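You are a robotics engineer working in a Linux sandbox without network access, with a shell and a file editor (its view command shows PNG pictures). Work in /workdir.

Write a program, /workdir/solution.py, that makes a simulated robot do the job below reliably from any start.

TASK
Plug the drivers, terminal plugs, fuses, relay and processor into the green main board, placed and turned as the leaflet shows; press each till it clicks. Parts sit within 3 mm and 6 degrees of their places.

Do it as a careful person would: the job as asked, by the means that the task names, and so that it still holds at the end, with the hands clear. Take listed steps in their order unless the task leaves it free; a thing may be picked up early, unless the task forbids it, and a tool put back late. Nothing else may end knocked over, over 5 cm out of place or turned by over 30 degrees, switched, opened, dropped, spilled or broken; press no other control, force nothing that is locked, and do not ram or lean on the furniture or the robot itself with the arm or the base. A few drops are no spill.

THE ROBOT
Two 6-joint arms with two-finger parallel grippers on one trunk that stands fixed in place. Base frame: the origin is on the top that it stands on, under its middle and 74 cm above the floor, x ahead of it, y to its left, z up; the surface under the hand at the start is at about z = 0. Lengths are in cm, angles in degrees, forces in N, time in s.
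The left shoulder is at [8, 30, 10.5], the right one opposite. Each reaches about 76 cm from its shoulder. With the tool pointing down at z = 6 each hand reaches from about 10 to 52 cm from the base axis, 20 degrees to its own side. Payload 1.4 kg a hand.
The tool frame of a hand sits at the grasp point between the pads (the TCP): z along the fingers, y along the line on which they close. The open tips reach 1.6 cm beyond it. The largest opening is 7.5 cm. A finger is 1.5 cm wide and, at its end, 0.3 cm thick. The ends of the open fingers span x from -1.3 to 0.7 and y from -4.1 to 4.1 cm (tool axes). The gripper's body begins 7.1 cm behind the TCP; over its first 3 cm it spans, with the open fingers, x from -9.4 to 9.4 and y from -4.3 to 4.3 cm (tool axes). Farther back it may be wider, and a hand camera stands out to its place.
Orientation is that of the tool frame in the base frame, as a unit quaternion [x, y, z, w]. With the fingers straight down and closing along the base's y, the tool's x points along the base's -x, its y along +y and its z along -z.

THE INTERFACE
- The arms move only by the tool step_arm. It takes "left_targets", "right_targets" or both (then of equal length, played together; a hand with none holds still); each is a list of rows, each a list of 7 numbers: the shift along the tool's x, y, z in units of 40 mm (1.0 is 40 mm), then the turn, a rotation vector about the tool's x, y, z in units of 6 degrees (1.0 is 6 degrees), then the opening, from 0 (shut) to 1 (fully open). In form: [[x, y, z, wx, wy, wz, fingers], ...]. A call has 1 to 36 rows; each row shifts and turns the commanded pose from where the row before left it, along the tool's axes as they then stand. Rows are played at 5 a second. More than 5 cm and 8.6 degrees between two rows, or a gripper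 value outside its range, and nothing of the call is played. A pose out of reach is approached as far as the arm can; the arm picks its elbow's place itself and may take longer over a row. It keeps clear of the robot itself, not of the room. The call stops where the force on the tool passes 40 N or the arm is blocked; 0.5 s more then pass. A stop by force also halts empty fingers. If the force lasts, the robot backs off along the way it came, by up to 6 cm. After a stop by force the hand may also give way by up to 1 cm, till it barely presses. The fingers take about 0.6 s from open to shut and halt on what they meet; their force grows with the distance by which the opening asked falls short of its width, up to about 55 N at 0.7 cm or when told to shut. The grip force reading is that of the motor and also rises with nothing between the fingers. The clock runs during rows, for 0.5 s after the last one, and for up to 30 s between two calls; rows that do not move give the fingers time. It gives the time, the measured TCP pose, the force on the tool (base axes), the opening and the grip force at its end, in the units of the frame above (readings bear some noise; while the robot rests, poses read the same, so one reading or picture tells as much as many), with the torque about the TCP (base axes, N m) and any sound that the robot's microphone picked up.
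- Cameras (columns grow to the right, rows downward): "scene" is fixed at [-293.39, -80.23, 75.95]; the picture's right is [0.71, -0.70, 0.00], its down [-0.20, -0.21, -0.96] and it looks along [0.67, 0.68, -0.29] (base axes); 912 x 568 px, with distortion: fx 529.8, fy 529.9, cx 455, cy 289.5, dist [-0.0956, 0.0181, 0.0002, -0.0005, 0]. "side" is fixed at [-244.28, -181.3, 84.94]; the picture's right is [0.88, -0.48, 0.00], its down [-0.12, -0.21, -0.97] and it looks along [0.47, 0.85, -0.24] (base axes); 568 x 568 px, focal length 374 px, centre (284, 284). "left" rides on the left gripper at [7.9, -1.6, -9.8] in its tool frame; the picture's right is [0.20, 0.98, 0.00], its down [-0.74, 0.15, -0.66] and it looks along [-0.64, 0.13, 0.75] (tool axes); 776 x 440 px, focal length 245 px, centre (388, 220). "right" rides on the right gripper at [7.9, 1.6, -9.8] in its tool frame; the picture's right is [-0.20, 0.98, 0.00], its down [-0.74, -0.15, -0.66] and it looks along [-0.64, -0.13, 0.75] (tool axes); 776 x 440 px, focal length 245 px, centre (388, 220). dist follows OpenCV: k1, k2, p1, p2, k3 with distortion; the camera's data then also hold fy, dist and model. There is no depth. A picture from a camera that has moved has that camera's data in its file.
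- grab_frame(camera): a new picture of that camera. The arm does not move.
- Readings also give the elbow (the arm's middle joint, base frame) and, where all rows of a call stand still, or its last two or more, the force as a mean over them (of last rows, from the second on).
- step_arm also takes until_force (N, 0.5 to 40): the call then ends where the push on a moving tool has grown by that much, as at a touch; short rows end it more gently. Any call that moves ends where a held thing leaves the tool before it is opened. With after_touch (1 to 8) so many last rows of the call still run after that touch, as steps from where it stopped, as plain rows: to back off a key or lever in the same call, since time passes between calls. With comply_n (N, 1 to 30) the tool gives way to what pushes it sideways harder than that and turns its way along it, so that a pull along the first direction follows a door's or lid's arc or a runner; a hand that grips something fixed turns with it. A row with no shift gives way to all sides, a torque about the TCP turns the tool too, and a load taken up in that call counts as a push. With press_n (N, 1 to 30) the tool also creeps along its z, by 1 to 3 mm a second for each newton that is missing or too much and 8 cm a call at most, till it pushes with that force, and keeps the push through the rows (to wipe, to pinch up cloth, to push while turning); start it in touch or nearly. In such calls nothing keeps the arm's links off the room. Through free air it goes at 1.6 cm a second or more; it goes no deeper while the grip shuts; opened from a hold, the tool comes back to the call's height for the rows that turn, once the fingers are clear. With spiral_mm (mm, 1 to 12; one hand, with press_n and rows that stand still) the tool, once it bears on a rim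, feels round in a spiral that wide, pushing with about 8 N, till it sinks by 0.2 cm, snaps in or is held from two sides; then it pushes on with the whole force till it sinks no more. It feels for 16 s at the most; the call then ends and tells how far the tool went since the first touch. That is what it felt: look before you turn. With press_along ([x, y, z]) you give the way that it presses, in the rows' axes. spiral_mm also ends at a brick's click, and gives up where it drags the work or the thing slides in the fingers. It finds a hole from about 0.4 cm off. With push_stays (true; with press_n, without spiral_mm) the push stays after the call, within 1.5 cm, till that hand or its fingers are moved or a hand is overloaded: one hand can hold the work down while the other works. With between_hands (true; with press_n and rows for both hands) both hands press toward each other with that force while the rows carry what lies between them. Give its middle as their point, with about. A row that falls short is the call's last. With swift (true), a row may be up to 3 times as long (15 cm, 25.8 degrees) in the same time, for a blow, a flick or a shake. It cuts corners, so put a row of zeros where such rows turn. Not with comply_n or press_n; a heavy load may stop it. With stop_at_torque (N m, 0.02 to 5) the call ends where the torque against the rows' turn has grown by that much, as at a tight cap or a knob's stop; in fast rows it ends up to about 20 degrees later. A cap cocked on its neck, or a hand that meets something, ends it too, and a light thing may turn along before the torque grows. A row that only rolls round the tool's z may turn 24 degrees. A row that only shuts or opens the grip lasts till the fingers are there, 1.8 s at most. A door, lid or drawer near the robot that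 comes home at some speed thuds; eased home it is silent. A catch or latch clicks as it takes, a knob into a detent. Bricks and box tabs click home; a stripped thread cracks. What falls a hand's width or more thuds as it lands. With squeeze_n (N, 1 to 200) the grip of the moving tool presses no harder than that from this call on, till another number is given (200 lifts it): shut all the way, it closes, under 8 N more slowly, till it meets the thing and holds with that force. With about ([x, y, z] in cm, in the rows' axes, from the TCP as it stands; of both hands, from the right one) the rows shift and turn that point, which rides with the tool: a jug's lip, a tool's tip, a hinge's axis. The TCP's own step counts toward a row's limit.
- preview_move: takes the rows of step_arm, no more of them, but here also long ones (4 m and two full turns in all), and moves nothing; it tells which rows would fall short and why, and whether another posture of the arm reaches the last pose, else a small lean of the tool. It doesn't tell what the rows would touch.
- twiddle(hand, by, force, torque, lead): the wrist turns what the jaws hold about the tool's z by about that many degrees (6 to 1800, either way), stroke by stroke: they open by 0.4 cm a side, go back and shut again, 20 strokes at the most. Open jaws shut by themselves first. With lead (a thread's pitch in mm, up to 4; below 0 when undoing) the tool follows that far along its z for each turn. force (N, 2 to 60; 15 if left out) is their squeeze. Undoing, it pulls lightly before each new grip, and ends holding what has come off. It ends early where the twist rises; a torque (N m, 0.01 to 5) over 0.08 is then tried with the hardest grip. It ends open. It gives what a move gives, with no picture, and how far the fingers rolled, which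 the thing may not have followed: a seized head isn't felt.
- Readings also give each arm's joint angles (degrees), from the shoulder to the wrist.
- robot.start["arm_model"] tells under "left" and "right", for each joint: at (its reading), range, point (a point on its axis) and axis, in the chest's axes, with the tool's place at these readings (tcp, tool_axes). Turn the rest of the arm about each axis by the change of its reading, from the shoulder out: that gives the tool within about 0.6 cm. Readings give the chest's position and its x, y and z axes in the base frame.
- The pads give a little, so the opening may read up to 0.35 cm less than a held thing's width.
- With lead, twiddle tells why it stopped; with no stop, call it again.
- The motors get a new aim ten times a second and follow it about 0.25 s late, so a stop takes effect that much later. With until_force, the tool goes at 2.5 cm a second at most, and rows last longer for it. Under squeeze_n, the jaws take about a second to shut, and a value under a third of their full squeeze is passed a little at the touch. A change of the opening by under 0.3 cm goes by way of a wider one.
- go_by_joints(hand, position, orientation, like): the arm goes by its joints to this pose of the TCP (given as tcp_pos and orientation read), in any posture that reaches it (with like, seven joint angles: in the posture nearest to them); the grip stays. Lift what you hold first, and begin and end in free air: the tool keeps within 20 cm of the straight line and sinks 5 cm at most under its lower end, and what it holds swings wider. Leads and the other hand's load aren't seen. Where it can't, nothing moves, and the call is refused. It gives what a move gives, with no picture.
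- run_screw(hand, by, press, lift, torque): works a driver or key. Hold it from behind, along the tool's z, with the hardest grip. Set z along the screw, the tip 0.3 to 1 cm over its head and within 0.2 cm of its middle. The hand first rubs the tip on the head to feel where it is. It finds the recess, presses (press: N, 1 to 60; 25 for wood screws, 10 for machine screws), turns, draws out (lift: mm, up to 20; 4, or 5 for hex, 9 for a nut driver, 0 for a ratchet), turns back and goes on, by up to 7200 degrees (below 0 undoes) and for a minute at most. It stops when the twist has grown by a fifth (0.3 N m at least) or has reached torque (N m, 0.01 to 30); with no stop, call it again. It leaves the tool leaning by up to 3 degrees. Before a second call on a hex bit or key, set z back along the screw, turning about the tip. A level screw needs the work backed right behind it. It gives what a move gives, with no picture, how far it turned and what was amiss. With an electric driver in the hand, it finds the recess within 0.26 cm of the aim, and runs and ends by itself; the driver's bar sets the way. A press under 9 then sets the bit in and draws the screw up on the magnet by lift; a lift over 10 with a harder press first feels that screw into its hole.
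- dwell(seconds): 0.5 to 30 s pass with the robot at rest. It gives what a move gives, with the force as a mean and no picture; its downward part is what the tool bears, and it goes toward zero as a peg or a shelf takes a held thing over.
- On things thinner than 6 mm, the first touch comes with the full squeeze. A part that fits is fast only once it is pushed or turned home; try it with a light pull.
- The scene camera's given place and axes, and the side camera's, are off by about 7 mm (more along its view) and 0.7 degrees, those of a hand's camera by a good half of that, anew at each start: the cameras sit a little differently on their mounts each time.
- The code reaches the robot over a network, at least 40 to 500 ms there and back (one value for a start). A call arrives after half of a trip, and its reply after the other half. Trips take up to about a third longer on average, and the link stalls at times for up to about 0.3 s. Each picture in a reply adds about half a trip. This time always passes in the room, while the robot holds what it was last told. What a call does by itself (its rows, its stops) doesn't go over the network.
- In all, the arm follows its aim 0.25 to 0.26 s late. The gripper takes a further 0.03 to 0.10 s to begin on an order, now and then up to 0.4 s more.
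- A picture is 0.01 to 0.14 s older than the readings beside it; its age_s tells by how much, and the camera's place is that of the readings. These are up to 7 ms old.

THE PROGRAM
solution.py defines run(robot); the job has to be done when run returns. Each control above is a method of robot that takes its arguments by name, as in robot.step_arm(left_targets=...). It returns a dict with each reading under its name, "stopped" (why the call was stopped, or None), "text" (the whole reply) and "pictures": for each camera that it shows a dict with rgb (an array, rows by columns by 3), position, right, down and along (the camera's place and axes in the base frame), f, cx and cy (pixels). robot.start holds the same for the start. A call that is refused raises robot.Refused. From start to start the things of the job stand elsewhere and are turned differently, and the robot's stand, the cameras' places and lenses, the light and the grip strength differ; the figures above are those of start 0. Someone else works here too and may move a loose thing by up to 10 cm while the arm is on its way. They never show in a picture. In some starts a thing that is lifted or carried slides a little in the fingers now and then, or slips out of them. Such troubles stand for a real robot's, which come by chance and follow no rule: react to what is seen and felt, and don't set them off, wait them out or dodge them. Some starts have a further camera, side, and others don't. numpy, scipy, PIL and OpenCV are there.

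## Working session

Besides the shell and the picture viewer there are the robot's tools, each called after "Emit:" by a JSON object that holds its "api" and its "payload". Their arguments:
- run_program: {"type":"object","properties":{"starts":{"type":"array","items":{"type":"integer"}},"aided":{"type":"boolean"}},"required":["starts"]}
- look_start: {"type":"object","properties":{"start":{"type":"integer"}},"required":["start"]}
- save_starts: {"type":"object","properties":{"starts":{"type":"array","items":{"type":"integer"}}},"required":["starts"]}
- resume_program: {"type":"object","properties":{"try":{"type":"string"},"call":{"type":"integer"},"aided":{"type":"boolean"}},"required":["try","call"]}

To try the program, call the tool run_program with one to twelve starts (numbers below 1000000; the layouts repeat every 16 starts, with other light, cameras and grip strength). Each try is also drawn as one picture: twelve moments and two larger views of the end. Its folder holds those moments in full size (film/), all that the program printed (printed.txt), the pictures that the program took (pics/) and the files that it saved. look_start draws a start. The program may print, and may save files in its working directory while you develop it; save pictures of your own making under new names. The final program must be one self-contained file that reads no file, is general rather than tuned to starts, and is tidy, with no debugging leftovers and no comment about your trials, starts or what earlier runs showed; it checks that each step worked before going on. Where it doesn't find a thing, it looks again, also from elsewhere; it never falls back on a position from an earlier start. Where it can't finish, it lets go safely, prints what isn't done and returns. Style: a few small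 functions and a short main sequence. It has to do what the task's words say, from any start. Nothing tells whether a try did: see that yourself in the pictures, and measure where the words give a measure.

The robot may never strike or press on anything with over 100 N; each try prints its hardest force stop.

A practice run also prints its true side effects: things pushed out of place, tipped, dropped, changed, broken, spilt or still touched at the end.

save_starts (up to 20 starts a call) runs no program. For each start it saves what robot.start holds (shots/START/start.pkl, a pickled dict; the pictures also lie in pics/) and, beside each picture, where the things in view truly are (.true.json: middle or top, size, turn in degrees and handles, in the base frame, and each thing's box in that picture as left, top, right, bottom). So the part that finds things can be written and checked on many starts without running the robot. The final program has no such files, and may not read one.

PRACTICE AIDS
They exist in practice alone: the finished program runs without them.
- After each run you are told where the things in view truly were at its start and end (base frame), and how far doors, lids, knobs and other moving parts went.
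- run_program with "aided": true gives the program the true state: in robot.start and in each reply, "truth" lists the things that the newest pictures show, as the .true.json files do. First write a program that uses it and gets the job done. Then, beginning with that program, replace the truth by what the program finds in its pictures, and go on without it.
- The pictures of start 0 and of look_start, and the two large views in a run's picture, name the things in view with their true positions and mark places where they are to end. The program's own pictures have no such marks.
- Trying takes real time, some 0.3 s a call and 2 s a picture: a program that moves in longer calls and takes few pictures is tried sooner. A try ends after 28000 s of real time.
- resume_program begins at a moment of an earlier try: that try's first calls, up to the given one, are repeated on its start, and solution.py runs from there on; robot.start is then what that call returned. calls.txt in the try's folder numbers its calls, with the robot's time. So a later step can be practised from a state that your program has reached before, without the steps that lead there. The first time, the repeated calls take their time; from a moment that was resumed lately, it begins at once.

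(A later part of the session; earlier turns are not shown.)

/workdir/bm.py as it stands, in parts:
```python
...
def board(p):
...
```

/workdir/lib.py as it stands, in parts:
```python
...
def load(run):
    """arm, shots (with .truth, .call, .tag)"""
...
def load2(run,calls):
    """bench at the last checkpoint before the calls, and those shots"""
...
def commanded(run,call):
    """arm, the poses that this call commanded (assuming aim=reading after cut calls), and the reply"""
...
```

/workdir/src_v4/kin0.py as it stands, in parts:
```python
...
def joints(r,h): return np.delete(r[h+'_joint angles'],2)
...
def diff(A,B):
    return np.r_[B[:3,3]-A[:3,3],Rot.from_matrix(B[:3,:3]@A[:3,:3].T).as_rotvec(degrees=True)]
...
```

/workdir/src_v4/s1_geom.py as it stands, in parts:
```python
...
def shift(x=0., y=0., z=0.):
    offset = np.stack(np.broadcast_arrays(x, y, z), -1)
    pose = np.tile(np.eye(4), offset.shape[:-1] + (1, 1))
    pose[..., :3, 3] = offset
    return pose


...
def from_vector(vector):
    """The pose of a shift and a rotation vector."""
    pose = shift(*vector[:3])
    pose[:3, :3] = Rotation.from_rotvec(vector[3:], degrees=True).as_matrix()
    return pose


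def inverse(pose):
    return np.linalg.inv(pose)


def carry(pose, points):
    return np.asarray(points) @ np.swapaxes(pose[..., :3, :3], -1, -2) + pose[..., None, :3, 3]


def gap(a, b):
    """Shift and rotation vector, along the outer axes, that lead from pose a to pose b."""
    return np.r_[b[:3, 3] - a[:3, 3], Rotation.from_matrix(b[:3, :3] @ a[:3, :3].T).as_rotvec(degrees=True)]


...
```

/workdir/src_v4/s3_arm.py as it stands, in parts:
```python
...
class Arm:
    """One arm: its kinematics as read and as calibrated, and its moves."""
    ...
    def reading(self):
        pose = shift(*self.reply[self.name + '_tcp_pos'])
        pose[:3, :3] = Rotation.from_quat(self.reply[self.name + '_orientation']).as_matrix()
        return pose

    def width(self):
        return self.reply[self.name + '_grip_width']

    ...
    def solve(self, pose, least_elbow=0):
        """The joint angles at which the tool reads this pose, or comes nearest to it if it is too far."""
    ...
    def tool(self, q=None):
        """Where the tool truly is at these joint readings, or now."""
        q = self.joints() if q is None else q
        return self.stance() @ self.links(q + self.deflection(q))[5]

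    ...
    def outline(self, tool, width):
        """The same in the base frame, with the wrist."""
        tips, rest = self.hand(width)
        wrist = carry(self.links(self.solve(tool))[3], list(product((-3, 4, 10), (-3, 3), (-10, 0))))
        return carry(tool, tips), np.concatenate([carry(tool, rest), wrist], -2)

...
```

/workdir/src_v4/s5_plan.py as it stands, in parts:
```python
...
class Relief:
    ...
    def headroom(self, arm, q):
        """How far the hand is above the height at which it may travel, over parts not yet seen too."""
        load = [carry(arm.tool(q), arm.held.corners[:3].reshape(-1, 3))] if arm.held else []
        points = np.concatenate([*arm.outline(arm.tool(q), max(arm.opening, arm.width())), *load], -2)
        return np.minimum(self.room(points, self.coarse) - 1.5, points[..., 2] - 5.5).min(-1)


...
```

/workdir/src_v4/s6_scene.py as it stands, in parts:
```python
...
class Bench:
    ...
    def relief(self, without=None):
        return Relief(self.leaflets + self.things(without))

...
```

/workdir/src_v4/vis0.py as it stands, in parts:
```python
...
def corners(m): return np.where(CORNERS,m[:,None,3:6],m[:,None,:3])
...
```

```bash
cd /workdir && cat src/s5_plan.py; cat lib.py
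```

```text
# ---------------------------------------------------------------- getting about

class Relief:
    """The height of whatever stands on the table."""
    CELL, CORNER, SHAPE = .2, np.array([-30, -110]), (1100, 650)

    def __init__(self, things):
        heights = np.zeros(self.SHAPE, np.float32)
        blocks = [block for thing in things for block in thing.corners]
        for block in sorted(blocks, key=lambda block: block[:, 2].max()):
            outline = np.int32(np.rint((block[:, :2] - self.CORNER) / self.CELL))
            cv2.fillConvexPoly(heights, cv2.convexHull(outline), block[:, 2].max())
        self.fine, self.medium, self.coarse = (grow(heights, radius) for radius in (1, 4, 11))

    def room(self, points, heights):
        return points[..., 2] - sample(heights, (points[..., :2] - self.CORNER) / self.CELL)

    def headroom(self, arm, q):
        """How far the hand is above the height at which it may travel, over parts not yet seen too."""
        load = [carry(arm.tool(q), arm.held.corners[:3].reshape(-1, 3))] if arm.held else []
        points = np.concatenate([*arm.outline(arm.tool(q), max(arm.opening, arm.width())), *load], -2)
        return np.minimum(self.room(points, self.coarse) - 1.5, points[..., 2] - 5.5).min(-1)


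def raised(arm, q, height, outward=0.):
    """The postures that put the tool above these, leaning outward no more than its reach demands."""
    turn = spin('z', -arm.side * q[:, 0])
    pose = turn @ shift(outward, 0, height) @ inverse(turn) @ arm.tool(q)
    pivot = shift(*pose[:, :3, 3].T) @ turn
    options = pivot @ spin('y', -np.arange(0, 90, 2.)[:, None]) @ inverse(pivot) @ pose
    best = np.minimum(arm.leeway(options), 0).argmax(0)
    return np.clip(arm.posture(options[best, np.arange(len(q))]), JOINT_LOW, JOINT_HIGH)


def travel(arm, relief, goal, extra=0.):
    """Goes up, across and down to a posture, round the robot's body; after a balk, by a slightly different way."""
    line = np.linspace(arm.solve(arm.aim), goal, 21)
    detour = np.outer(CHANCE.normal([0, 1, 1], [0, 1, 1]) * min(arm.balks, 3), np.linspace(1, 0, len(line)))
    for _ in range(5):
        route = raised(arm, line - np.outer(detour[2], [2, 0, 0, 0, 0, 0]), maximum_filter(detour[0], 3), detour[1])
        detour -= np.minimum([relief.headroom(arm, route) - extra, *arm.elbow_room(route) - 2], 0)
    if arm.balks:
        arm.follow(route[:1])
        arm.anchor()
    arm.follow(route[:1], route[1:], [goal])
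    arm.balks = 0
    arm.anchor()


@cache
def lookouts(arm):
    """Many postures, with the first joint at zero, in which the camera looks down at the table."""
    q = CHANCE.uniform(JOINT_LOW + 4, JOINT_HIGH - 4, (250000, 6)) * [0, 1, 1, 1, 1, 1]
    q = q[(np.abs(q[:, 1:4].sum(1) - 165) < 55) & (np.abs(q[:, 4] - 90) < 50)]
    tool = arm.links(q)[5]
    return q[(tool[:, 2, 3] > 7) & (tool[:, 2, 3] < 28) & (tool[:, 0, 3] > 22)]


def effort(arm, q):
    """About how many seconds the way to these postures takes."""
    now, then = arm.links(arm.solve(arm.aim))[5], arm.links(q)[5]
    return np.maximum(distance(now, then) / 20, np.linalg.norm(q - arm.solve(arm.aim), axis=-1) / 45)


def first_clear(arm, relief, q, cost, radius=90.):
    """The cheapest of these postures that keeps clear of things and within the radius of the arm's foot."""
    for batch in np.array_split(q[np.argsort(cost)], len(q) // 200 + 1):
        extent = np.linalg.norm(arm.outline(arm.tool(batch), arm.opening)[1][..., :2] - arm.foot[:2], axis=-1).max(-1)
        clear = (relief.headroom(arm, batch) > 0) & (arm.elbow_room(batch).min(0) > 3) & (extent < radius)
        if clear.any():
            return batch[clear.argmax()]
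    raise Setback('there is no place to look from')


def vantage(arm, relief, points, away, earlier, radius):
    """A posture that shows the points from about that far above, and otherwise than the earlier shots did."""
    middle = points.mean(0)
    q = np.tile(lookouts(arm), (3, 1))
    q[:, 0] = -arm.side * heading(middle - arm.foot) + CHANCE.normal(0, 20, len(q))
    camera = arm.tool(q) @ arm.mount()
    ray = camera[:, :3, 3] - middle
    useful = (np.abs(q[:, 0]) < 115) & (np.linalg.norm(ray, axis=1) < away + 15)
    q, camera, ray = q[useful], camera[useful], ray[useful]
    shown = sample(open_view(arm.mount(), arm.opening, 14), project(carry(inverse(camera), points))).mean(1)
    cost = np.abs(np.linalg.norm(ray, axis=1) - away) / 2 + 25 * np.maximum(.78 - unit(ray)[:, 2], 0) - 25 * shown + effort(arm, q)
    for shot in earlier:
        alike = 16 * np.maximum(unit(ray) @ unit(shot.camera[:3, 3] - middle) - .55, 0)
        cost += alike / len(earlier) + 8 * np.exp(-np.linalg.norm((q - shot.joints) * [1, 1, 1, 1, 1, .5], axis=1) / 50)
    return first_clear(arm, relief, q, cost, radius)


def overview(arm, relief, earlier, radius):
    """A posture that shows much of what the earlier shots left out of the arm's range."""
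    points = np.stack(combinations(np.arange(-6, 82, 4.), np.arange(-20, 76, 4.) * arm.side, [1]), -1)
    points = points[np.linalg.norm(points - arm.foot, axis=1) < 74]
    view = open_view(arm.mount(), arm.opening, 14)
    seen = sum((np.minimum(sharpness(shot.camera, view, points), 1) for shot in earlier), np.zeros(len(points)))
    q = CHANCE.permutation(lookouts(arm))[:3000]
    q[:, 0] = CHANCE.uniform(-60, 90, len(q))
    gain = np.minimum(sharpness(arm.tool(q) @ arm.mount(), view, points), 1) @ np.exp(-2 * seen)
    return first_clear(arm, relief, q, -gain / (effort(arm, q) + 8), radius)


# ---------------------------------------------------------------- choosing grips

IMPOSSIBLE, RISKY, DETOUR, FINGERTIP = 100, 24, 14, 1.6
SIDES = np.array([*spin('z', np.arange(0, 360, 90)), *spin('x', np.array([90, -90]))])


def hindrance(arm, relief, poses, opening, margin=0.):
    """What speaks against each of these tool poses: little room, or joints near their stops."""
    leeway = arm.leeway(poses)
    cost = .3 * np.maximum(10 - leeway, 0) + 3 * IMPOSSIBLE * (leeway < 0) + 3 * IMPOSSIBLE * (poses[:, 2, 2] > -.4)
    for mishap in arm.mishaps:
        cost += 12 * np.exp(-angle_between(poses, mishap) / 25) * (distance(poses, mishap) < 7)
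    able = cost < IMPOSSIBLE
    opening = np.resize(opening, len(poses))[able]
    tips, hand = arm.outline(poses[able], opening)
    elbow_room = arm.elbow_room(arm.posture(shift(z=[[0], [3.5]]) @ poses[able])).min((0, 1))
    room = np.min([relief.room(tips, relief.fine).min(1) + .08, relief.room(hand, relief.medium).min(1), elbow_room], 0)
    cost[able] += (IMPOSSIBLE * (room < 0) + 30 * np.maximum(margin - room, 0) + 4 * np.clip(-relief.room(tips, relief.medium).min(1), 0, 1)
                   + 2 * np.clip(1.2 - relief.room(hand, relief.coarse).min(1), 0, 2) + 5 * np.maximum(2 - elbow_room, 0) ** 2)
    return cost


def stretch(arm, poses):
    """What speaks against reaching so far that little is left for corrections."""
    return np.maximum(JOINT_LOW[2] + 13 - arm.posture(poses)[:, 2], 0)


def pinch(kind, choices):
    """For rows of side, pitch, lean, twist, depth, offset and slack: the tool's pose in the part's frame,
    the opening to come with, the width gripped, and what speaks against such a grip."""
    side, pitch, lean, twist, depth, offset, slack = choices.T
    frames, middle, model = SIDES[np.int32(side)], body_middle(kind), MODELS[kind]
    half = np.r_[model[0, 3:5], middle[2] - TONGUE]
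    turns, axes = frames @ spin('y', pitch) @ DOWN @ spin('x', lean) @ spin('z', twist), np.abs(frames[:, :3, 1])
    poses = shift(*(middle - axes * [0, 0, TONGUE / 2]).T) @ turns @ shift(offset, 0, depth - FINGERTIP)
    width = axes @ (2 * half + [0, 0, TONGUE])
    pads = carry(poses, width[:, None, None] * [(0, -.5, 0), (0, .5, 0)] + [0, 0, FINGERTIP - .3])
    overlap = (half - np.abs(pads - middle) + 9 * axes[:, None]).min((1, 2))
    opening = 2 * (np.abs(carry(inverse(poses), corners(model[:10]).reshape(-1, 3))[..., 1]).max(1) + slack)
    cost = ((lean ** 2 + twist ** 2) / 60 + 3 * np.abs(offset) + 2 * np.abs(.7 - depth) + 5 * np.abs(1.1 - slack)
            + 25 * np.maximum(.35 - overlap, 0) + axes @ [0, 5 * ('driver' in kind), 3] + IMPOSSIBLE * ((overlap < 0) | (slack < .35)))
    return poses, np.minimum(opening, FULL_OPENING), width, cost


def seating_cost(arm, relief, seats, grips, width, margin):
    """What speaks against plugging a part in, for each seat and each grip; a steep view of it is best."""
    low = carry(grips, finger_points(3)[:, :2].reshape(-1, 3))[..., 2].min(1)
    able = (low > TONGUE + margin) & (np.abs(grips[:, :2, 1]).max(1) > .995) & (grips[:, 2, 2] < -.45)
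    cost = np.full((len(seats), len(grips)), 3. * IMPOSSIBLE)
    slant = 7 * (1 - unit((grips[able] @ arm.mount())[:, :3, 3])[:, 2]) + 4 * (1 + grips[able, 2, 2])
    width = np.resize(width, len(grips))[able]
    for row, seat in zip(cost, seats):
        poses = seat @ grips[able]
        pressing = arm.braced(poses, seat[:3, 3], 14)
        cramped = (8 * np.maximum(1 - arm.elbow_room(pressing).min(0), 0) + np.abs(pressing - np.clip(pressing, JOINT_LOW, JOINT_HIGH)).sum(1) / 2
                   + 7 * np.maximum(3.5 - relief.room((poses @ arm.mount())[:, :3, 3], relief.coarse), 0))
        row[able] = hindrance(arm, relief, shift(z=.25 - margin / 2) @ poses, width + 1, margin) + slant + np.minimum(cramped, 25)
    return cost


def square_choices(slacks=(.6, 1.1)):
    return np.stack(combinations(range(6), np.arange(-180, 180, 3), [0], [0], np.arange(-.3, .8, .15), [0], slacks), 1)


@cache
def layings(kind):
    """The poses in which a part can be laid down on the origin, and what speaks against each."""
    turns = upended(rests(kind)) @ shift(*-body_middle(kind))
    unsteady = sum(9 * ((rests(kind) @ rests(kind, rock).T).max(1) < .999) for rock in (10, 17))
    return shift(z=-carry(turns, corners(MODELS[kind]).reshape(-1, 3))[..., 2].min(1)) @ turns, unsteady


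def table_cost(arm, kind, grips, opening):
    """What speaks against each grip on a part that lies on the bare table, for each way it can lie."""
    level = (layings(kind)[0] @ grips[:, None])[..., 2, :]
    tips, rest = ((level[..., :3] @ np.swapaxes(points, -1, -2)).min(2) + level[..., 3] for points in arm.hand(opening))
    return (IMPOSSIBLE * ((tips < -.3) | (rest < 0) | (np.abs(level[..., 1]) > .3)) + 2 * np.clip(1.2 - rest, 0, 2)).T


class Outlook:
    """What is left to do with a part: to plug it in, after laying it down and gripping it anew if need be."""

    def __init__(self, arm, relief, kind, seats):
        self.arm, self.relief, self.kind, self.seats = arm, relief, kind, seats
        self.grips, self.opening, width, risk = pinch(kind, square_choices([1.1]))
        seating, table = seating_cost(arm, relief, seats, self.grips, width, .4).min(0), table_cost(arm, kind, self.grips, self.opening)
        self.when_laid = np.full(len(table), 2. * IMPOSSIBLE)
        for _ in range(4):
            self.when_gripped = risk + np.minimum(seating, (table + self.when_laid[:, None]).min(0))
            self.when_laid = DETOUR + 4 * len(arm.given_up) + layings(kind)[1] + (table + self.when_gripped).min(1)
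        self.promising = np.argsort(table + self.when_gripped, 1)[:, np.r_[:150, 150:1500:7]]

    def cost(self, grips, width):
        laid = table_cost(self.arm, self.kind, grips, width + 2) + self.when_laid[:, None]
        return np.minimum(seating_cost(self.arm, self.relief, self.seats, grips, width, .4).min(0), laid.min(0))


def repetition(arm, kind, grips):
    """What speaks against grips like those that have been given up before."""
    alike = sum(np.exp(-(angle_between(grips, spin('z', turn) @ inverse(held.pose)) / 15) ** 2)
                for held in arm.given_up for turn in (0, 180) if held.kind == kind)
    return 1.5 * alike ** 2


def bred(choices, cost, spread, scales):
    """The cheapest choice, and chance variants of the cheaper ones."""
    choices = np.repeat(choices[np.argsort(cost)[:int(20 + 200 * spread ** 3)]], int(24 / spread ** .5), 0)
    choices[1:] += CHANCE.normal(0, spread, choices[1:].shape) * scales
    return choices


def plan_grip(arm, relief, part, outlook):
    """The best grip on a part: its whole cost, its risk, the tool's pose and the opening. If no square grip
    will do, skewed ones are bred from the least bad."""
    choices = square_choices()
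    for spread in (1, .7, .5, .3, .2, .1, 0):
        grips, opening, width, risk = pinch(part.kind, choices)
        poses = part.pose @ grips
        risk += np.maximum(hindrance(arm, relief, poses, opening), hindrance(arm, outlook.relief, poses, width)) + stretch(arm, poses)
        cost = risk + np.minimum(outlook.cost(grips, width), 90) + 90 * (risk > RISKY) + repetition(arm, part.kind, grips)
        best = cost.argmin()
        if not spread or (spread == 1 and risk[best] < RISKY):
            log('grip', cost[best], risk[best], choices[best], 'tilt', np.degrees(np.arccos(-poses[best, 2, 2])), arm.posture(poses[best]).round())
            return cost[best], risk[best], poses[best], opening[best]
        choices = bred(choices, cost, spread, (0, 10, 18, 18, .4, .4, .3))


def free_spots(arm, relief, things, count=16):
    """Bare places within easy reach that lie among the things, and so on the table, each with its worth."""
    places = CHART[::2, ::2].reshape(-1, 3)
    edges = ConvexHull(np.vstack([thing.corners.reshape(-1, 3)[:, :2] for thing in things])).equations
    room = sample(cv2.distanceTransform(np.uint8(relief.fine == 0), cv2.DIST_L2, 5), (places[:, :2] - relief.CORNER) / relief.CELL) * relief.CELL
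    room = np.minimum(room, 2 - (places[:, :2] @ edges[:, :2].T + edges[:, 2]).max(1))
    value = np.minimum(room, 7) + 5 * np.minimum(room, 4) - np.maximum(np.abs(np.linalg.norm((places - arm.foot)[:, :2], axis=1) - 36) - 6, 0) / 3
    value -= np.linalg.norm(places - arm.tool()[:3, 3], axis=1) / 40
    for _ in range(count):
        spot = places[value.argmax()]
        yield spot, value.max()
        value[np.linalg.norm(places - spot, axis=1) < 4.5] = -np.inf


def plan_rest(arm, spots, outlook):
    """The pose in which to lay the held part down so that it can then be gripped well. If the hand can put it in
    no steady pose, it is set down just as it is held."""
    held, (lying, unsteady) = arm.held, layings(arm.held.kind)
    spots, worth = zip(*spots)
    places = np.vstack([shift(*spot) @ spin('z', np.arange(0, 360, 15)) for spot in spots])
    poses, ways = np.vstack([place @ lying for place in places]), np.resize(np.arange(len(lying)), len(places) * len(lying))
    cost = hindrance(arm, outlook.relief, shift(z=.3) @ poses @ inverse(held.pose), arm.width() + 2)
    cost += IMPOSSIBLE * (np.abs((lying @ inverse(held.pose))[ways, 2, 1]) > .4) + max(worth) - np.repeat(worth, len(poses) // len(spots))
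    best = [i for i in np.argsort(cost + outlook.when_laid[ways])[:400] if cost[i] < IMPOSSIBLE]
    if not best:
        poses = places @ shift(z=max(held.corners[..., 2].max(), FINGERTIP)) @ DOWN
        return poses[hindrance(arm, outlook.relief, poses, arm.width() + 2).argmin()] @ held.pose
    cost = (cost + (unsteady + outlook.when_laid / 3)[ways])[best] + [
        (outlook.when_gripped[some] + hindrance(arm, outlook.relief, pose @ outlook.grips[some], outlook.opening[some])).min()
        for pose, some in zip(poses[best], outlook.promising[ways[best]])]
    log('rest', cost.min(), 'up', poses[best[cost.argmin()], 2, :3], poses[best[cost.argmin()], :2, 3], arm.posture(poses[best[cost.argmin()]] @ inverse(held.pose)).round())
    return poses[best[cost.argmin()]]


def raking(arm, cleared, part, choices):
    """For rows of direction, length, gap behind the part, tilt, lean and roll: the pose in which shut fingers
    begin to rake the part, the way that they go, and what speaks against it."""
    direction, length, behind, tilt, lean, roll = choices.T
    ways, own, (floor, top) = spin('z', direction)[:, :3, 0], Relief([part]), np.sort(part.corners[..., 2], None)[[0, -1]]
    outward = (part.middle - arm.foot)[:2]
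    rear = np.r_[part.middle[:2] + (outward - 36 * unit(outward)) / 80, floor] - ways * (ways @ (part.middle - part.corners[0]).T).max(1, keepdims=True)
    starts = (shift(*(rear - ways * behind[:, None]).T) @ spin('z', heading(outward))
              @ spin('y', tilt) @ spin('x', lean) @ spin('z', roll) @ DOWN @ shift(z=-FINGERTIP))
    tips = carry(starts, arm.hand(0.)[0])
    height, ramp = (np.maximum(tips[..., 2].min(1) - own.room(tips + ahead[:, None], own.fine).min(1) - floor, 0)
                    for ahead in (0 * ways, ways * np.maximum(behind - .9, 0)[:, None]))
    starts = shift(z=floor + np.maximum(height - .3, 0) - tips[..., 2].min(1)) @ starts
    swept = part.corners[0] * [1, 1, 0] + [0, 0, floor] + np.multiply.outer([.25, .5, .75, 1], ways * (length - 1.5)[:, None])[:, :, None]
    crowding = [np.clip(-cleared.room(swept, heights), 0, 1).sum(2) for heights in (cleared.fine, cleared.medium, cleared.coarse)]
    now, then = (np.abs(np.linalg.norm((place - arm.foot)[..., :2], axis=-1) - 36) for place in (part.middle, swept[-1].mean(1)))
    ways = ways * length[:, None]
    cost = (hindrance(arm, cleared, starts, 0.) + hindrance(arm, cleared, shift(*ways.T[:2], -height / 3) @ starts, 0.)
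            + stretch(arm, starts) / 2 + 4 * starts[:, 2, 2] + 8 * np.abs(1.3 - behind) + (5.5 - length) ** 2
            + (6 * ramp + height * (8 + 16 * np.abs(starts[:, 2, 1]))) / (top - floor)
            + 8 * crowding[0].mean(0) + (crowding[1][-1] + crowding[2][-1]) / 2 + np.maximum(then ** 2 - max(now - 4, 8) ** 2, 0) / 8)
    return starts, ways, cost


def plan_rake(arm, cleared, part):
    """The best way to rake a part to a roomier place in easier reach: its cost, the first pose and the way to go."""
    choices = CHANCE.uniform((0, 3, -2, -66, -25, -115), (360, 6, 2, 40, 25, 115), (15000, 6))
    for spread in (1, .7, .5, .3, .2, .1):
        starts, ways, cost = raking(arm, cleared, part, choices)
        log('rake', cost.min(), choices[cost.argmin()], arm.posture(starts[cost.argmin()]).round(), ways[cost.argmin()]) if spread < .2 else 0
        choices = bred(choices, cost, spread, (20, 1, .6, 6, 10, 20))
    return cost.min(), starts[cost.argmin()], ways[cost.argmin()]
import glob,pickle,time,sys,json,re,os
exec(compile(''.join(open(f).read() for f in sorted(glob.glob('/workdir/src/s[0-9]_*.py'))),'/workdir/solution.py','exec'))
_d=open('/workdir/src/dev.py').read();TRUTH={};exec(_d[_d.index('NAMES='):_d.index('class Recorder')])
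np.set_printoptions(precision=2,suppress=True,linewidth=200)
from types import SimpleNamespace as NS
def log(*a): print(*[np.round(x,2) if isinstance(x,(float,np.floating)) else x for x in a])
def mkarm(name,s=0): return Arm(NS(start=pickle.load(open(f'/workdir/shots/{s}/start.pkl','rb'))),name)
def sub(p,a,b):
    s=open(p).read();assert s.count(a)==1,(p,a,s.count(a));open(p,'w').write(s.replace(a,b))
def load(run):
    """arm, shots (with .truth, .call, .tag)"""
    d=glob.glob(f'/workdir/runs/{run}')[0];st,R=pickle.load(open(d+'/rec.pkl','rb'))
    G=[(i+1,r) for i,(n,k,r) in enumerate(R) if n=='grab_frame'];h=list(G[-1][1]['pictures'])[0]
    arm=Arm(NS(start=st),h);F=[f for f in sorted(glob.glob(d+'/pics/*.png'),key=lambda f:int(f.split('/')[-1].split('_')[0])) if '/000_' not in f];S=[]
    tags=dict(pickle.load(open(d+'/tags.pkl','rb'))[1]) if os.path.exists(d+'/tags.pkl') else {}
    if os.path.exists(d+'/errors.npy'): arm.errors=np.load(d+'/errors.npy')
    for (i,r),f in zip(G,F):
        arm.reply=next((c for n,k,c in R[i-1::-1] if h+'_grip_width' in c),st)
        s=Shot(arm,dict(r['pictures'][h],rgb=cv2.imread(f)[...,::-1].copy()),(150,150,150));s.truth=r.get('truth');s.call=i;s.tag=tags.get(i);s.file=f;S.append(s)
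    w=table_grey(S[:5])
    for s in S: s.white=w
    return arm,S
RUNS=['008_start1']+[f'010_start{s}' for s in(0,4,6,7,12,13)]
def wire(shot,things,col=(255,255,0),k=1,im=None):
    im=cv2.resize(shot.rgb,None,fx=k,fy=k,interpolation=cv2.INTER_CUBIC) if im is None else im
    f=render(things,shot.camera,FRAME,k)[1];e=(f!=np.roll(f,1,0))|(f!=np.roll(f,1,1));im[e]=col;return im
def montage(ims,cols,name='a',size=None):
    if size: ims=[cv2.resize(i,size,interpolation=cv2.INTER_AREA) for i in ims]
    ims=list(ims)+[ims[0]*0]*(-len(ims)%cols)
    cv2.imwrite(f'/workdir/pics/{name}.png',np.vstack([np.hstack(ims[i:i+cols]) for i in range(0,len(ims),cols)])[...,::-1])
def state(run,call):
    d=pickle.loads(pickle.load(open(f'/workdir/runs/{run}/states.pkl','rb'))[call]);return d
def load2(run,calls):
    """bench at the last checkpoint before the calls, and those shots"""
    run=run.replace('_','_start');D=f'/workdir/runs/{run}';st,R=pickle.load(open(D+'/rec.pkl','rb'));S=pickle.load(open(D+'/states.pkl','rb'))
    src=open(D+'/solution.py').read();base=int(src.split('\nBASE=')[1].split()[0]) if src.count('\nBASE=')>1 else 0
    exec(_d[_d.index('def restore'):_d.index("BASE=globals")].replace('lookouts(a);',''),globals())
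    b,_=restore(NS(start=st),S[max([k for k in S if k<=max(calls)] or [min(S)])]);arm=b.arm;h=arm.name;reply=arm.reply
    G=[i+1 for i,(n,k,r) in enumerate(R) if n=='grab_frame'];F=[f for f in sorted(glob.glob(D+'/pics/*.png'),key=lambda f:int(f.split('/')[-1].split('_')[0])) if '/000_' not in f][-len(G):];out=[]
    for c in calls:
        j=np.abs(np.array(G)+base-c).argmin();i=G[j];arm.reply=next((c for n,k,c in R[i-1::-1] if h+'_grip_width' in c),st)
        s=Shot(arm,dict(R[i-1][2]['pictures'][h],rgb=cv2.imread(F[j])[...,::-1].copy()),b.white);s.truth=R[i-1][2].get('truth');s.call=i+base;out.append(s)
    arm.reply=reply;return b,out
def zoom(shot,thing,k=4,size=70):
    s=shot.facing(thing.middle);w=np.s_[(220-size//2)*k:(220+size//2)*k,(388-size//2)*k:(388+size//2)*k]
    return [cv2.resize(s.rgb,None,fx=k,fy=k,interpolation=cv2.INTER_CUBIC)[w],wire(s,[thing],k=k)[w]]
def between(p,a,b,new):
    s=open(p).read();i=s.index(a);j=s.index(b,i) if b else len(s);open(p,'w').write(s[:i]+new+s[j:])
def commanded(run,call):
    """arm, the poses that this call commanded (assuming aim=reading after cut calls), and the reply"""
    run=run.replace('_','_start');st,R=pickle.load(open(f'/workdir/runs/{run}/rec.pkl','rb'));h=[k for n,k,r in R if n=='grab_frame'][0]['camera'];arm=Arm(NS(start=st),h);aim=arm.aim
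    for i,(n,k,r) in enumerate(R[:call]):
        if 'refused' in r or n in('grab_frame','preview_move'): continue
        P=[aim];arm.reply=r
        if n=='go_by_joints' and k['hand']==h: aim=shift(*k['position']);aim[:3,:3]=Rotation.from_quat(k['orientation']).as_matrix()
        for row in k.get(h+'_targets',[]): aim=aim@from_vector(np.array(row[:6])*[4,4,4,6,6,6]);P.append(aim)
        if r['stopped'] or 'out of reach' in r['text']: aim=arm.reading()
    return arm,np.array(P),r
```

```bash
cd /workdir && export OMP_NUM_THREADS=1 && cat > /tmp/a.py <<'E'
from lib import *
b,_=load2('037_26',[375]);arm=b.arm
a2,P,r=commanded('037_26',376)
print(r['text'])
rel=b.relief()
B=b.board.pose
for p in P:
    q=arm.solve(p);t=arm.tool(q)
    tips,rest=arm.outline(t,2.)
    pts=np.vstack([tips,rest,carry(t,arm.held.corners[:3].reshape(-1,3))])
    room=rel.room(pts,rel.fine);i=room.argmin()
    print(q.round(),(inverse(B)@t)[:3,3].round(1),'headroom',rel.headroom(arm,q[None]).round(1),'room',room.min().round(1),carry(inverse(B),[pts[i]])[0].round(1),i,len(pts))
E
python3 - < /tmp/a.py
```

```text
t: 893.6
left_tcp_pos: [32.46, 30.98, 8.23]
left_orientation: [-0.304, 0.944, 0.065, 0.112]
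left_ft_force: [-1.7, 1.0, 0.5]
left_ft_torque: [0.12, -0.06, -0.05]
left_grip_width: 1.97
left_finger_force: 55.9
left_joint angles: [-0.5, -2.4, 0.0, 115.7, 56.5, 100.9, 34.2]
left_elbow: [6.92, 29.77, 36.89]
right_tcp_pos: [26.37, -24.62, 11.78]
right_orientation: [-0.001, 1.0, -0.001, -0.017]
right_ft_force: [0.1, -0.3, -0.2]
right_ft_torque: [0.01, 0.01, -0.03]
right_grip_width: 7.48
right_finger_force: 0.0
right_joint angles: [12.0, -2.3, 0.0, 108.8, 75.4, 89.7, 12.0]
right_elbow: [6.95, -30.0, 36.84]
left joints allow a turn about the tool's z of: [160.0, -80.0]
chest position: [0.0, 0.01, 10.52]
chest axes: [[1.0, 0.0, 0.0], [0.0, 1.0, 0.0], [0.0, 0.0, 1.0]]
heard: pop
[-27.  57.  30.  83.  90.  -1.] [-9.  27.7  8. ] headroom [-0.3] room 5.2 [-9.5 26.9  5.1] 244 254
[-27.  57.  30.  83.  90.  -1.] [-9.1 27.6  8.3] headroom [-0.] room 5.5 [-9.5 26.7  5.4] 244 254
[-23.  50.  40.  80.  91.   4.] [-6.7 25.4  9.3] headroom [1.] room 6.5 [-6.7 27.1  6.4] 242 254
[-20.  42.  52.  77.  92.   8.] [-4.5 22.3 10.4] headroom [2.1] room 7.2 [-3.  24.3  8.2] 246 254
[-16.  34.  63.  74.  93.  13.] [-2.9 18.8 11.1] headroom [2.7] room 7.2 [-3.  20.5  8.2] 242 254
[-13.  27.  74.  71.  94.  18.] [-1.8 15.1 11.4] headroom [3.] room 7.5 [-1.9 16.7  8.5] 242 254
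[-10.  19.  85.  68.  95.  22.] [-1.2 11.2 11.2] headroom [2.8] room 8.3 [-1.3 12.9  8.3] 242 254
[-6. 12. 95. 65. 97. 27.] [-1.1  7.4 10.7] headroom [1.8] room 3.3 [-1.4  6.4  7.8] 244 254
[ -3.   5. 106.  62.  98.  31.] [-1.4  3.7  9.7] headroom [0.8] room 2.4 [-1.7  5.3  6.8] 242 254
[ -0.  -2. 115.  60.  99.  35.] [-2.2  0.1  8.4] headroom [0.] room 2.9 [-2.5 -0.8  5.6] 244 254
[ -0.  -2. 115.  60.  99.  35.] [-2.2  0.1  8.4] headroom [0.] room 2.9 [-1.9 -0.9  5.6] 240 254
```

View /workdir/pics/a.png

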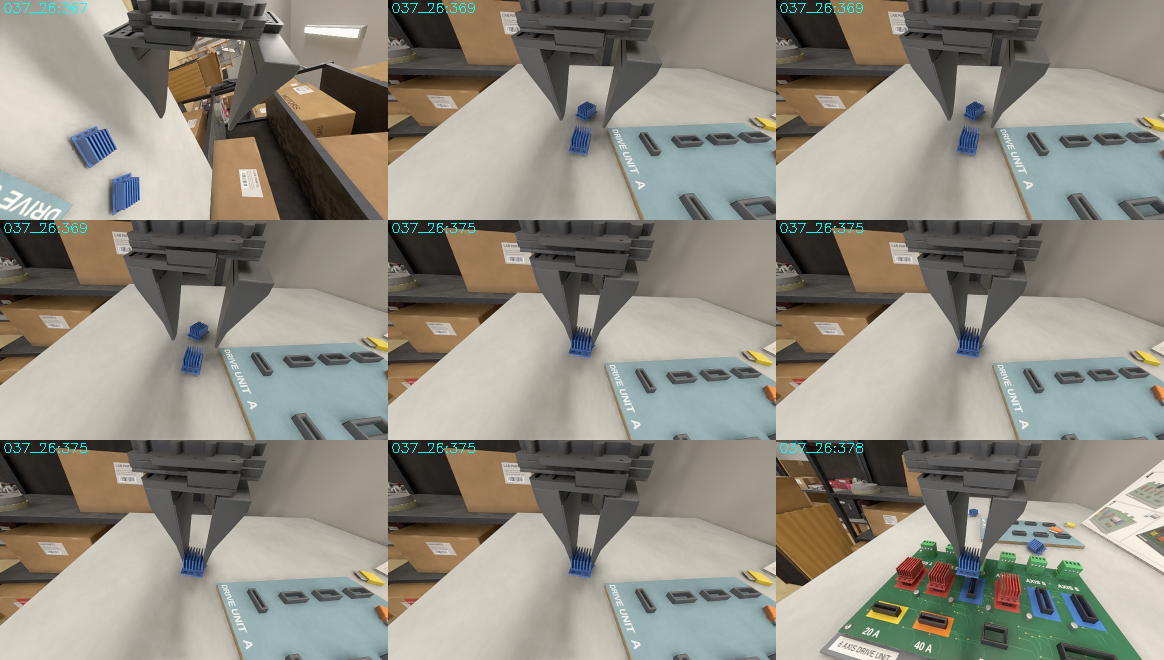

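```bash
cd /workdir && export OMP_NUM_THREADS=1 && cat > /tmp/a.py <<'E'
from lib import *
X=[];Y=[]
for run in ('037_start26','037_start16','037_start25'):
    st,R=pickle.load(open(f'/workdir/runs/{run}/rec.pkl','rb'));h=[k for n,k,r in R if n=='grab_frame'][0]['camera'];arm=Arm(NS(start=st),h);aim=arm.aim;t=0
    for i,(n,k,r) in enumerate(R):
        if 'refused' in r or n in('grab_frame','preview_move'): continue
        P=[aim];arm.reply=r
        if n=='go_by_joints' and k['hand']==h: aim=shift(*k['position']);aim[:3,:3]=Rotation.from_quat(k['orientation']).as_matrix()
        for row in k.get(h+'_targets',[]): aim=aim@from_vector(np.array(row[:6])*[4,4,4,6,6,6]);P.append(aim)
        if r['stopped'] or 'out of reach' in r['text']: aim=arm.reading();continue
        if len(P)>6:
            q=arm.solve(np.array(P));e=q[-1]-arm.joints();v=np.diff(q,axis=0)
            if np.abs(v[-4:]).max()>5:
                X.append(v[-6:]);Y.append(e)
                if np.abs(e).max()>1.5: print(run,i+1,len(v),'err',e.round(1),'v',v[-3].round(),v[-2].round(),v[-1].round())
        if n=='go_by_joints': print(run,i+1,'gbj')
X=np.array(X);Y=np.array(Y);print(len(X))
for j in range(6):
    A=np.c_[X[:,:,j],np.sign(X[:,-1,j]),np.ones(len(X))];c=np.linalg.lstsq(A,Y[:,j],rcond=None)[0];print(j,c.round(3),(A@c-Y[:,j]).std().round(2))
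E
python3 - < /tmp/a.py; grep -n "travel(" src/*.py
```

```text
037_start26 3 gbj
037_start26 97 gbj
037_start26 149 gbj
037_start26 310 17 err [-0.3 -1.2  3.3 -1.7 -0.1  0. ] v [-0.  3. -5.  4.  1.  7.] [-0.  3. -5.  4.  1.  7.] [-0.  0. -0.  0. -0. -0.]
037_start26 311 gbj
037_start26 318 9 err [ 0.2 -0.  -1.8  0.6 -0.   0.1] v [ 0. -8. 11. -3.  1.  3.] [ 0. -7. 10. -2.  1.  3.] [-0.  0. -0.  0. -0. -0.]
037_start26 319 gbj
037_start26 337 gbj
037_start26 347 gbj
037_start26 376 10 err [ 0.4  0.5 -0.3  3.2 -2.3  0.9] v [ 3. -7. 10. -3.  1.  4.] [ 3. -7. 10. -3.  1.  4.] [ 0.  0. -0.  0. -0. -0.]
037_start26 377 gbj
037_start26 394 13 err [ 0.  -0.4  2.1 -1.   0.2  0.2] v [-0.  3. -6.  5.  1.  6.] [-0.  3. -6.  5.  1.  6.] [-0. -1.  5. -3. -0. -0.]
037_start26 395 gbj
037_start26 403 gbj
037_start26 442 12 err [-0.2  0.   1.3 -1.6  0.3 -0.1] v [-1.  6. -5. -8.  2. -0.] [-1.  5. -6. -7.  2. -0.] [-0.  0. -0.  0.  0. -0.]
037_start26 443 gbj
037_start26 448 gbj
037_start26 454 gbj
037_start26 467 9 err [ 0.2 -0.4  1.6 -1.2  0.1  0.2] v [ 1. -0. -0.  2.  7.  1.] [ 0.  3. -2.  1. -0.  0.] [ 0.  3. -2.  1. -0.  0.]
037_start26 468 gbj
037_start26 474 gbj
037_start26 478 27 err [-0.2  1.6 -2.2  0.8 -0.1 -0. ] v [-0.  0.  0. -0. -2. -8.] [ 0.  2.  1. -2.  0.  0.] [ 0.  2.  1. -2.  0.  0.]
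037_start26 479 gbj
037_start26 489 gbj
037_start26 495 gbj
037_start26 560 13 err [ 0.2 -1.1  2.7 -0.9  0.2  0.4] v [ 0.  2. -5.  4.  2.  7.] [ 0.  2. -4.  4.  2.  8.] [ 0. -1.  4. -3. -0.  0.]
037_start26 561 gbj
037_start26 586 gbj
037_start16 3 gbj
037_start16 35 gbj
037_start16 147 gbj
037_start16 238 gbj
037_start16 290 13 err [-0.   1.  -2.8  1.1  0.1  0.3] v [-1.  0. -1.  1. -1.  7.] [-1.  0. -0.  1. -1.  7.] [-0. -1.  4. -3. -0. -0.]
037_start16 291 gbj
037_start16 305 gbj
037_start16 308 gbj
037_start16 345 gbj
037_start16 390 gbj
037_start16 397 gbj
037_start16 405 gbj
037_start16 462 gbj
037_start25 3 gbj
037_start25 22 14 err [-1.1 -0.5  0.3 -0.8 -1.7 -1.9] v [ 6. -3.  1. -2.  4.  9.] [ 6. -2.  1. -1.  3.  9.] [-0. -0.  0. -0. -0.  0.]
037_start25 23 gbj
037_start25 36 gbj
037_start25 140 gbj
037_start25 142 7 err [-0.   0.7 -2.3  5.9  0.  -0.2] v [ 1. -1. -2.  0.  3.  1.] [-0.  3. -0. -0. -0. -0.] [-0.  3. -0. -0. -0. -0.]
037_start25 143 gbj
037_start25 170 gbj
037_start25 314 13 err [-0.2  0.1  0.7  2.1 -0.1 -0.2] v [-7. -0.  2. -0.  1. -8.] [-7.  2.  1.  1.  1. -8.] [ 0. -0.  0. -0. -0. -0.]
037_start25 315 gbj
037_start25 381 gbj
037_start25 385 22 err [-0.1 -0.6 -1.8  3.2 -0.2 -0.2] v [-0.  3. -5.  4. -2. -7.] [-0.  2. -4.  3. -2. -7.] [ 0. -1.  4. -3. -0.  0.]
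037_start25 386 gbj
037_start25 421 gbj
037_start25 476 gbj
037_start25 515 gbj
037_start25 573 gbj
361
0 [-0.01 -0.04  0.04  0.03  0.01  0.18 -0.    0.02] 0.21
1 [ 0.01  0.02 -0.03 -0.03  0.09  0.16  0.    0.03] 0.37
2 [-0.03  0.1  -0.07  0.02 -0.01 -0.    0.04  0.02] 0.55
3 [ 0.01  0.04  0.02 -0.05  0.02  0.03  0.01  0.  ] 0.55
4 [ 0.01  0.04 -0.13  0.08  0.06  0.81  0.02 -0.01] 0.25
5 [ 0.01 -0.02 -0.03  0.03  0.04 -0.01 -0.01 -0.01] 0.27
src/s5_plan.py:37:def travel(arm, relief, goal, extra=0.):
src/s6_scene.py:84:            travel(self.arm, relief, overview(self.arm, relief, shots, 58 if self.leaflets else 42), 1)
src/s6_scene.py:90:        travel(self.arm, relief, vantage(self.arm, relief, points, away, earlier, max(radius, 52) if self.white else 45), .5)
src/s7_job.py:59:    travel(bench.arm, bench.relief(), raised(bench.arm, bench.arm.posture(pose)[None], height)[0])
```

```bash
cd /workdir && export OMP_NUM_THREADS=1 && cat > /tmp/a.py <<'E'
from lib import *
for run in ('037_start26','037_start16','037_start25','037_start27'):
    st,R=pickle.load(open(f'/workdir/runs/{run}/rec.pkl','rb'));h=[k for n,k,r in R if n=='grab_frame'][0]['camera'];arm=Arm(NS(start=st),h);aim=arm.aim;t=0
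    for i,(n,k,r) in enumerate(R):
        if 'refused' in r or n in('preview_move',): continue
        if n=='grab_frame': continue
        P=[aim];arm.reply=r
        if n=='go_by_joints' and k['hand']==h: aim=shift(*k['position']);aim[:3,:3]=Rotation.from_quat(k['orientation']).as_matrix()
        for row in k.get(h+'_targets',[]): aim=aim@from_vector(np.array(row[:6])*[4,4,4,6,6,6]);P.append(aim)
        if r['stopped'] or 'out of reach' in r['text']: aim=arm.reading();continue
        if len(P)>6:
            q=arm.solve(np.array(P));e=q[-1]-arm.joints();v=np.diff(q,axis=0)
            if np.abs(v[-4:]).max()>5 and np.abs(e).max()>1.5: print(run,i+1,len(v),'gap',gap(aim,arm.reading()).round(1),'F',r[h+'_ft_force'],'qmin',q.min(0).round(),'qmax',q.max(0).round(),'qend',q[-1].round(),'w',arm.width(), 'dz',np.diff(np.array(P)[-4:,2,3]).round(1))
E
python3 - < /tmp/a.py
```

```text
037_start26 310 17 gap [ 0.3 -0.2  0.5  0.2 -0.4 -0.4] F [7.3, 1.4, 2.7] qmin [ -12.   13.   39.   18.   74. -104.] qmax [-11.  53. 108.  78.  90.   1.] qend [-12.  53.  39.  78.  90.   1.] w 4.58 dz [-0.2 -0.2 -0. ]
037_start26 318 9 gap [-0.6 -0.  -0.8 -0.2  1.2  0.1] F [-3.2, 1.3, -4.2] qmin [-12.  -8.  35.  59.  90.   1.] qmax [ -8.  53. 120.  80.  97.  27.] qend [ -8.  -8. 120.  59.  97.  27.] w 1.99 dz [-1.2 -1.5 -0. ]
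037_start26 376 10 gap [ 1.2  0.9  0.1  2.5 -3.3 -0.1] F [-1.7, 1.0, 0.5] qmin [-27.  -2.  30.  60.  90.  -1.] qmax [ -0.  57. 115.  83.  99.  35.] qend [ -0.  -2. 115.  60.  99.  35.] w 1.97 dz [-0.9 -1.3 -0. ]
037_start26 394 13 gap [ 0.2  0.1  0.6  0.3 -0.7 -0.3] F [9.0, 4.7, 0.3] qmin [-30.  31.  30.   9.  64. -97.] qmax [-30.  59.  93.  68.  76. -28.] qend [-30.  58.  35.  65.  76. -28.] w 4.58 dz [-0.2 -0.1 -1. ]
037_start26 442 12 gap [ 0.  -0.3  0.5 -0.2  0.2 -0.4] F [-11.9, 0.3, -0.2] qmin [  4.  15.  49.   9. 112.  88.] qmax [ 12.  61.  96.  69. 128.  88.] qend [  4.  61.  49.   9. 128.  88.] w 7.47 dz [ 0.4  0.6 -0. ]
037_start26 467 9 gap [ 0.   0.2  0.3  0.1  0.  -0. ] F [5.3, -0.1, -0.3] qmin [  -9.   66.   30.   20.   42. -108.] qmax [   0.   71.   35.   34.   85. -104.] qend [   0.   71.   30.   34.   85. -104.] w 0.01 dz [-0.3 -2.4 -2.4]
037_start26 478 27 gap [-0.2 -0.2  0.5  0.  -0.2 -0.1] F [-5.3, 0.5, 0.6] qmin [  2.  53.  30.  16.  85. -84.] qmax [  8.  73.  56.  29. 127. 100.] qend [  2.  73.  33.  20.  85. -84.] w 0.0 dz [ 0.1 -2.3 -2.3]
037_start26 560 13 gap [ 0.4  0.2  0.3  0.  -0.7 -0.3] F [9.1, 0.7, 0.7] qmin [ -3.  38.  30.  26.  68. -84.] qmax [-1. 60. 70. 61. 88. -3.] qend [-1. 59. 34. 58. 88. -3.] w 4.05 dz [-0.2 -0.3 -1. ]
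037_start16 290 13 gap [-0.3 -0.1 -0.5  0.1  0.6 -0.3] F [-2.8, -0.8, -1.7] qmin [-12.  60.  30.  26.  75. -97.] qmax [ -4.  64.  36.  39.  82. -17.] qend [-12.  63.  34.  36.  75. -17.] w 5.81 dz [-0.4 -0.4 -1. ]
037_start25 22 14 gap [ 0.1 -0.1 -0.   0.1  0.3 -1.3] F [-2.5, 1.8, -0.9] qmin [-44. -67. 117.  58.  60. -69.] qmax [ 48. -27. 138.  81. 114.  70.] qend [ 48. -67. 138.  58. 114.  70.] w 7.48 dz [0.6 0.7 0. ]
037_start25 142 7 gap [ 1.4 -0.9 -0.  -2.3 -3.6 -0.2] F [-8.5, 4.2, -3.3] qmin [ -43.   35.   30.   66.   74. -108.] qmax [ -33.   59.   65.   83.   99. -104.] qend [ -34.   59.   30.   82.   99. -104.] w 3.79 dz [ 2.7 -2.8 -2.8]
037_start25 314 13 gap [ 1.1 -0.1 -0.4 -0.6 -2.9  0.1] F [-0.5, 0.2, -0.2] qmin [-7. 22. 82. 85. 84. -3.] qmax [66. 28. 99. 86. 93. 76.] qend [-7. 24. 99. 86. 93. -3.] w 2.01 dz [-0.1 -0.5 -0. ]
037_start25 385 22 gap [ 0.5  0.5 -1.2  0.4 -0.7 -0.2] F [-3.5, -3.1, -4.1] qmin [ 39.  12.  30.  16.  85. -34.] qmax [ 40.  57. 105.  83. 118. 104.] qend [ 39.  56.  34.  79.  85. -34.] w 4.64 dz [-0.1 -0.3 -0.9]
```

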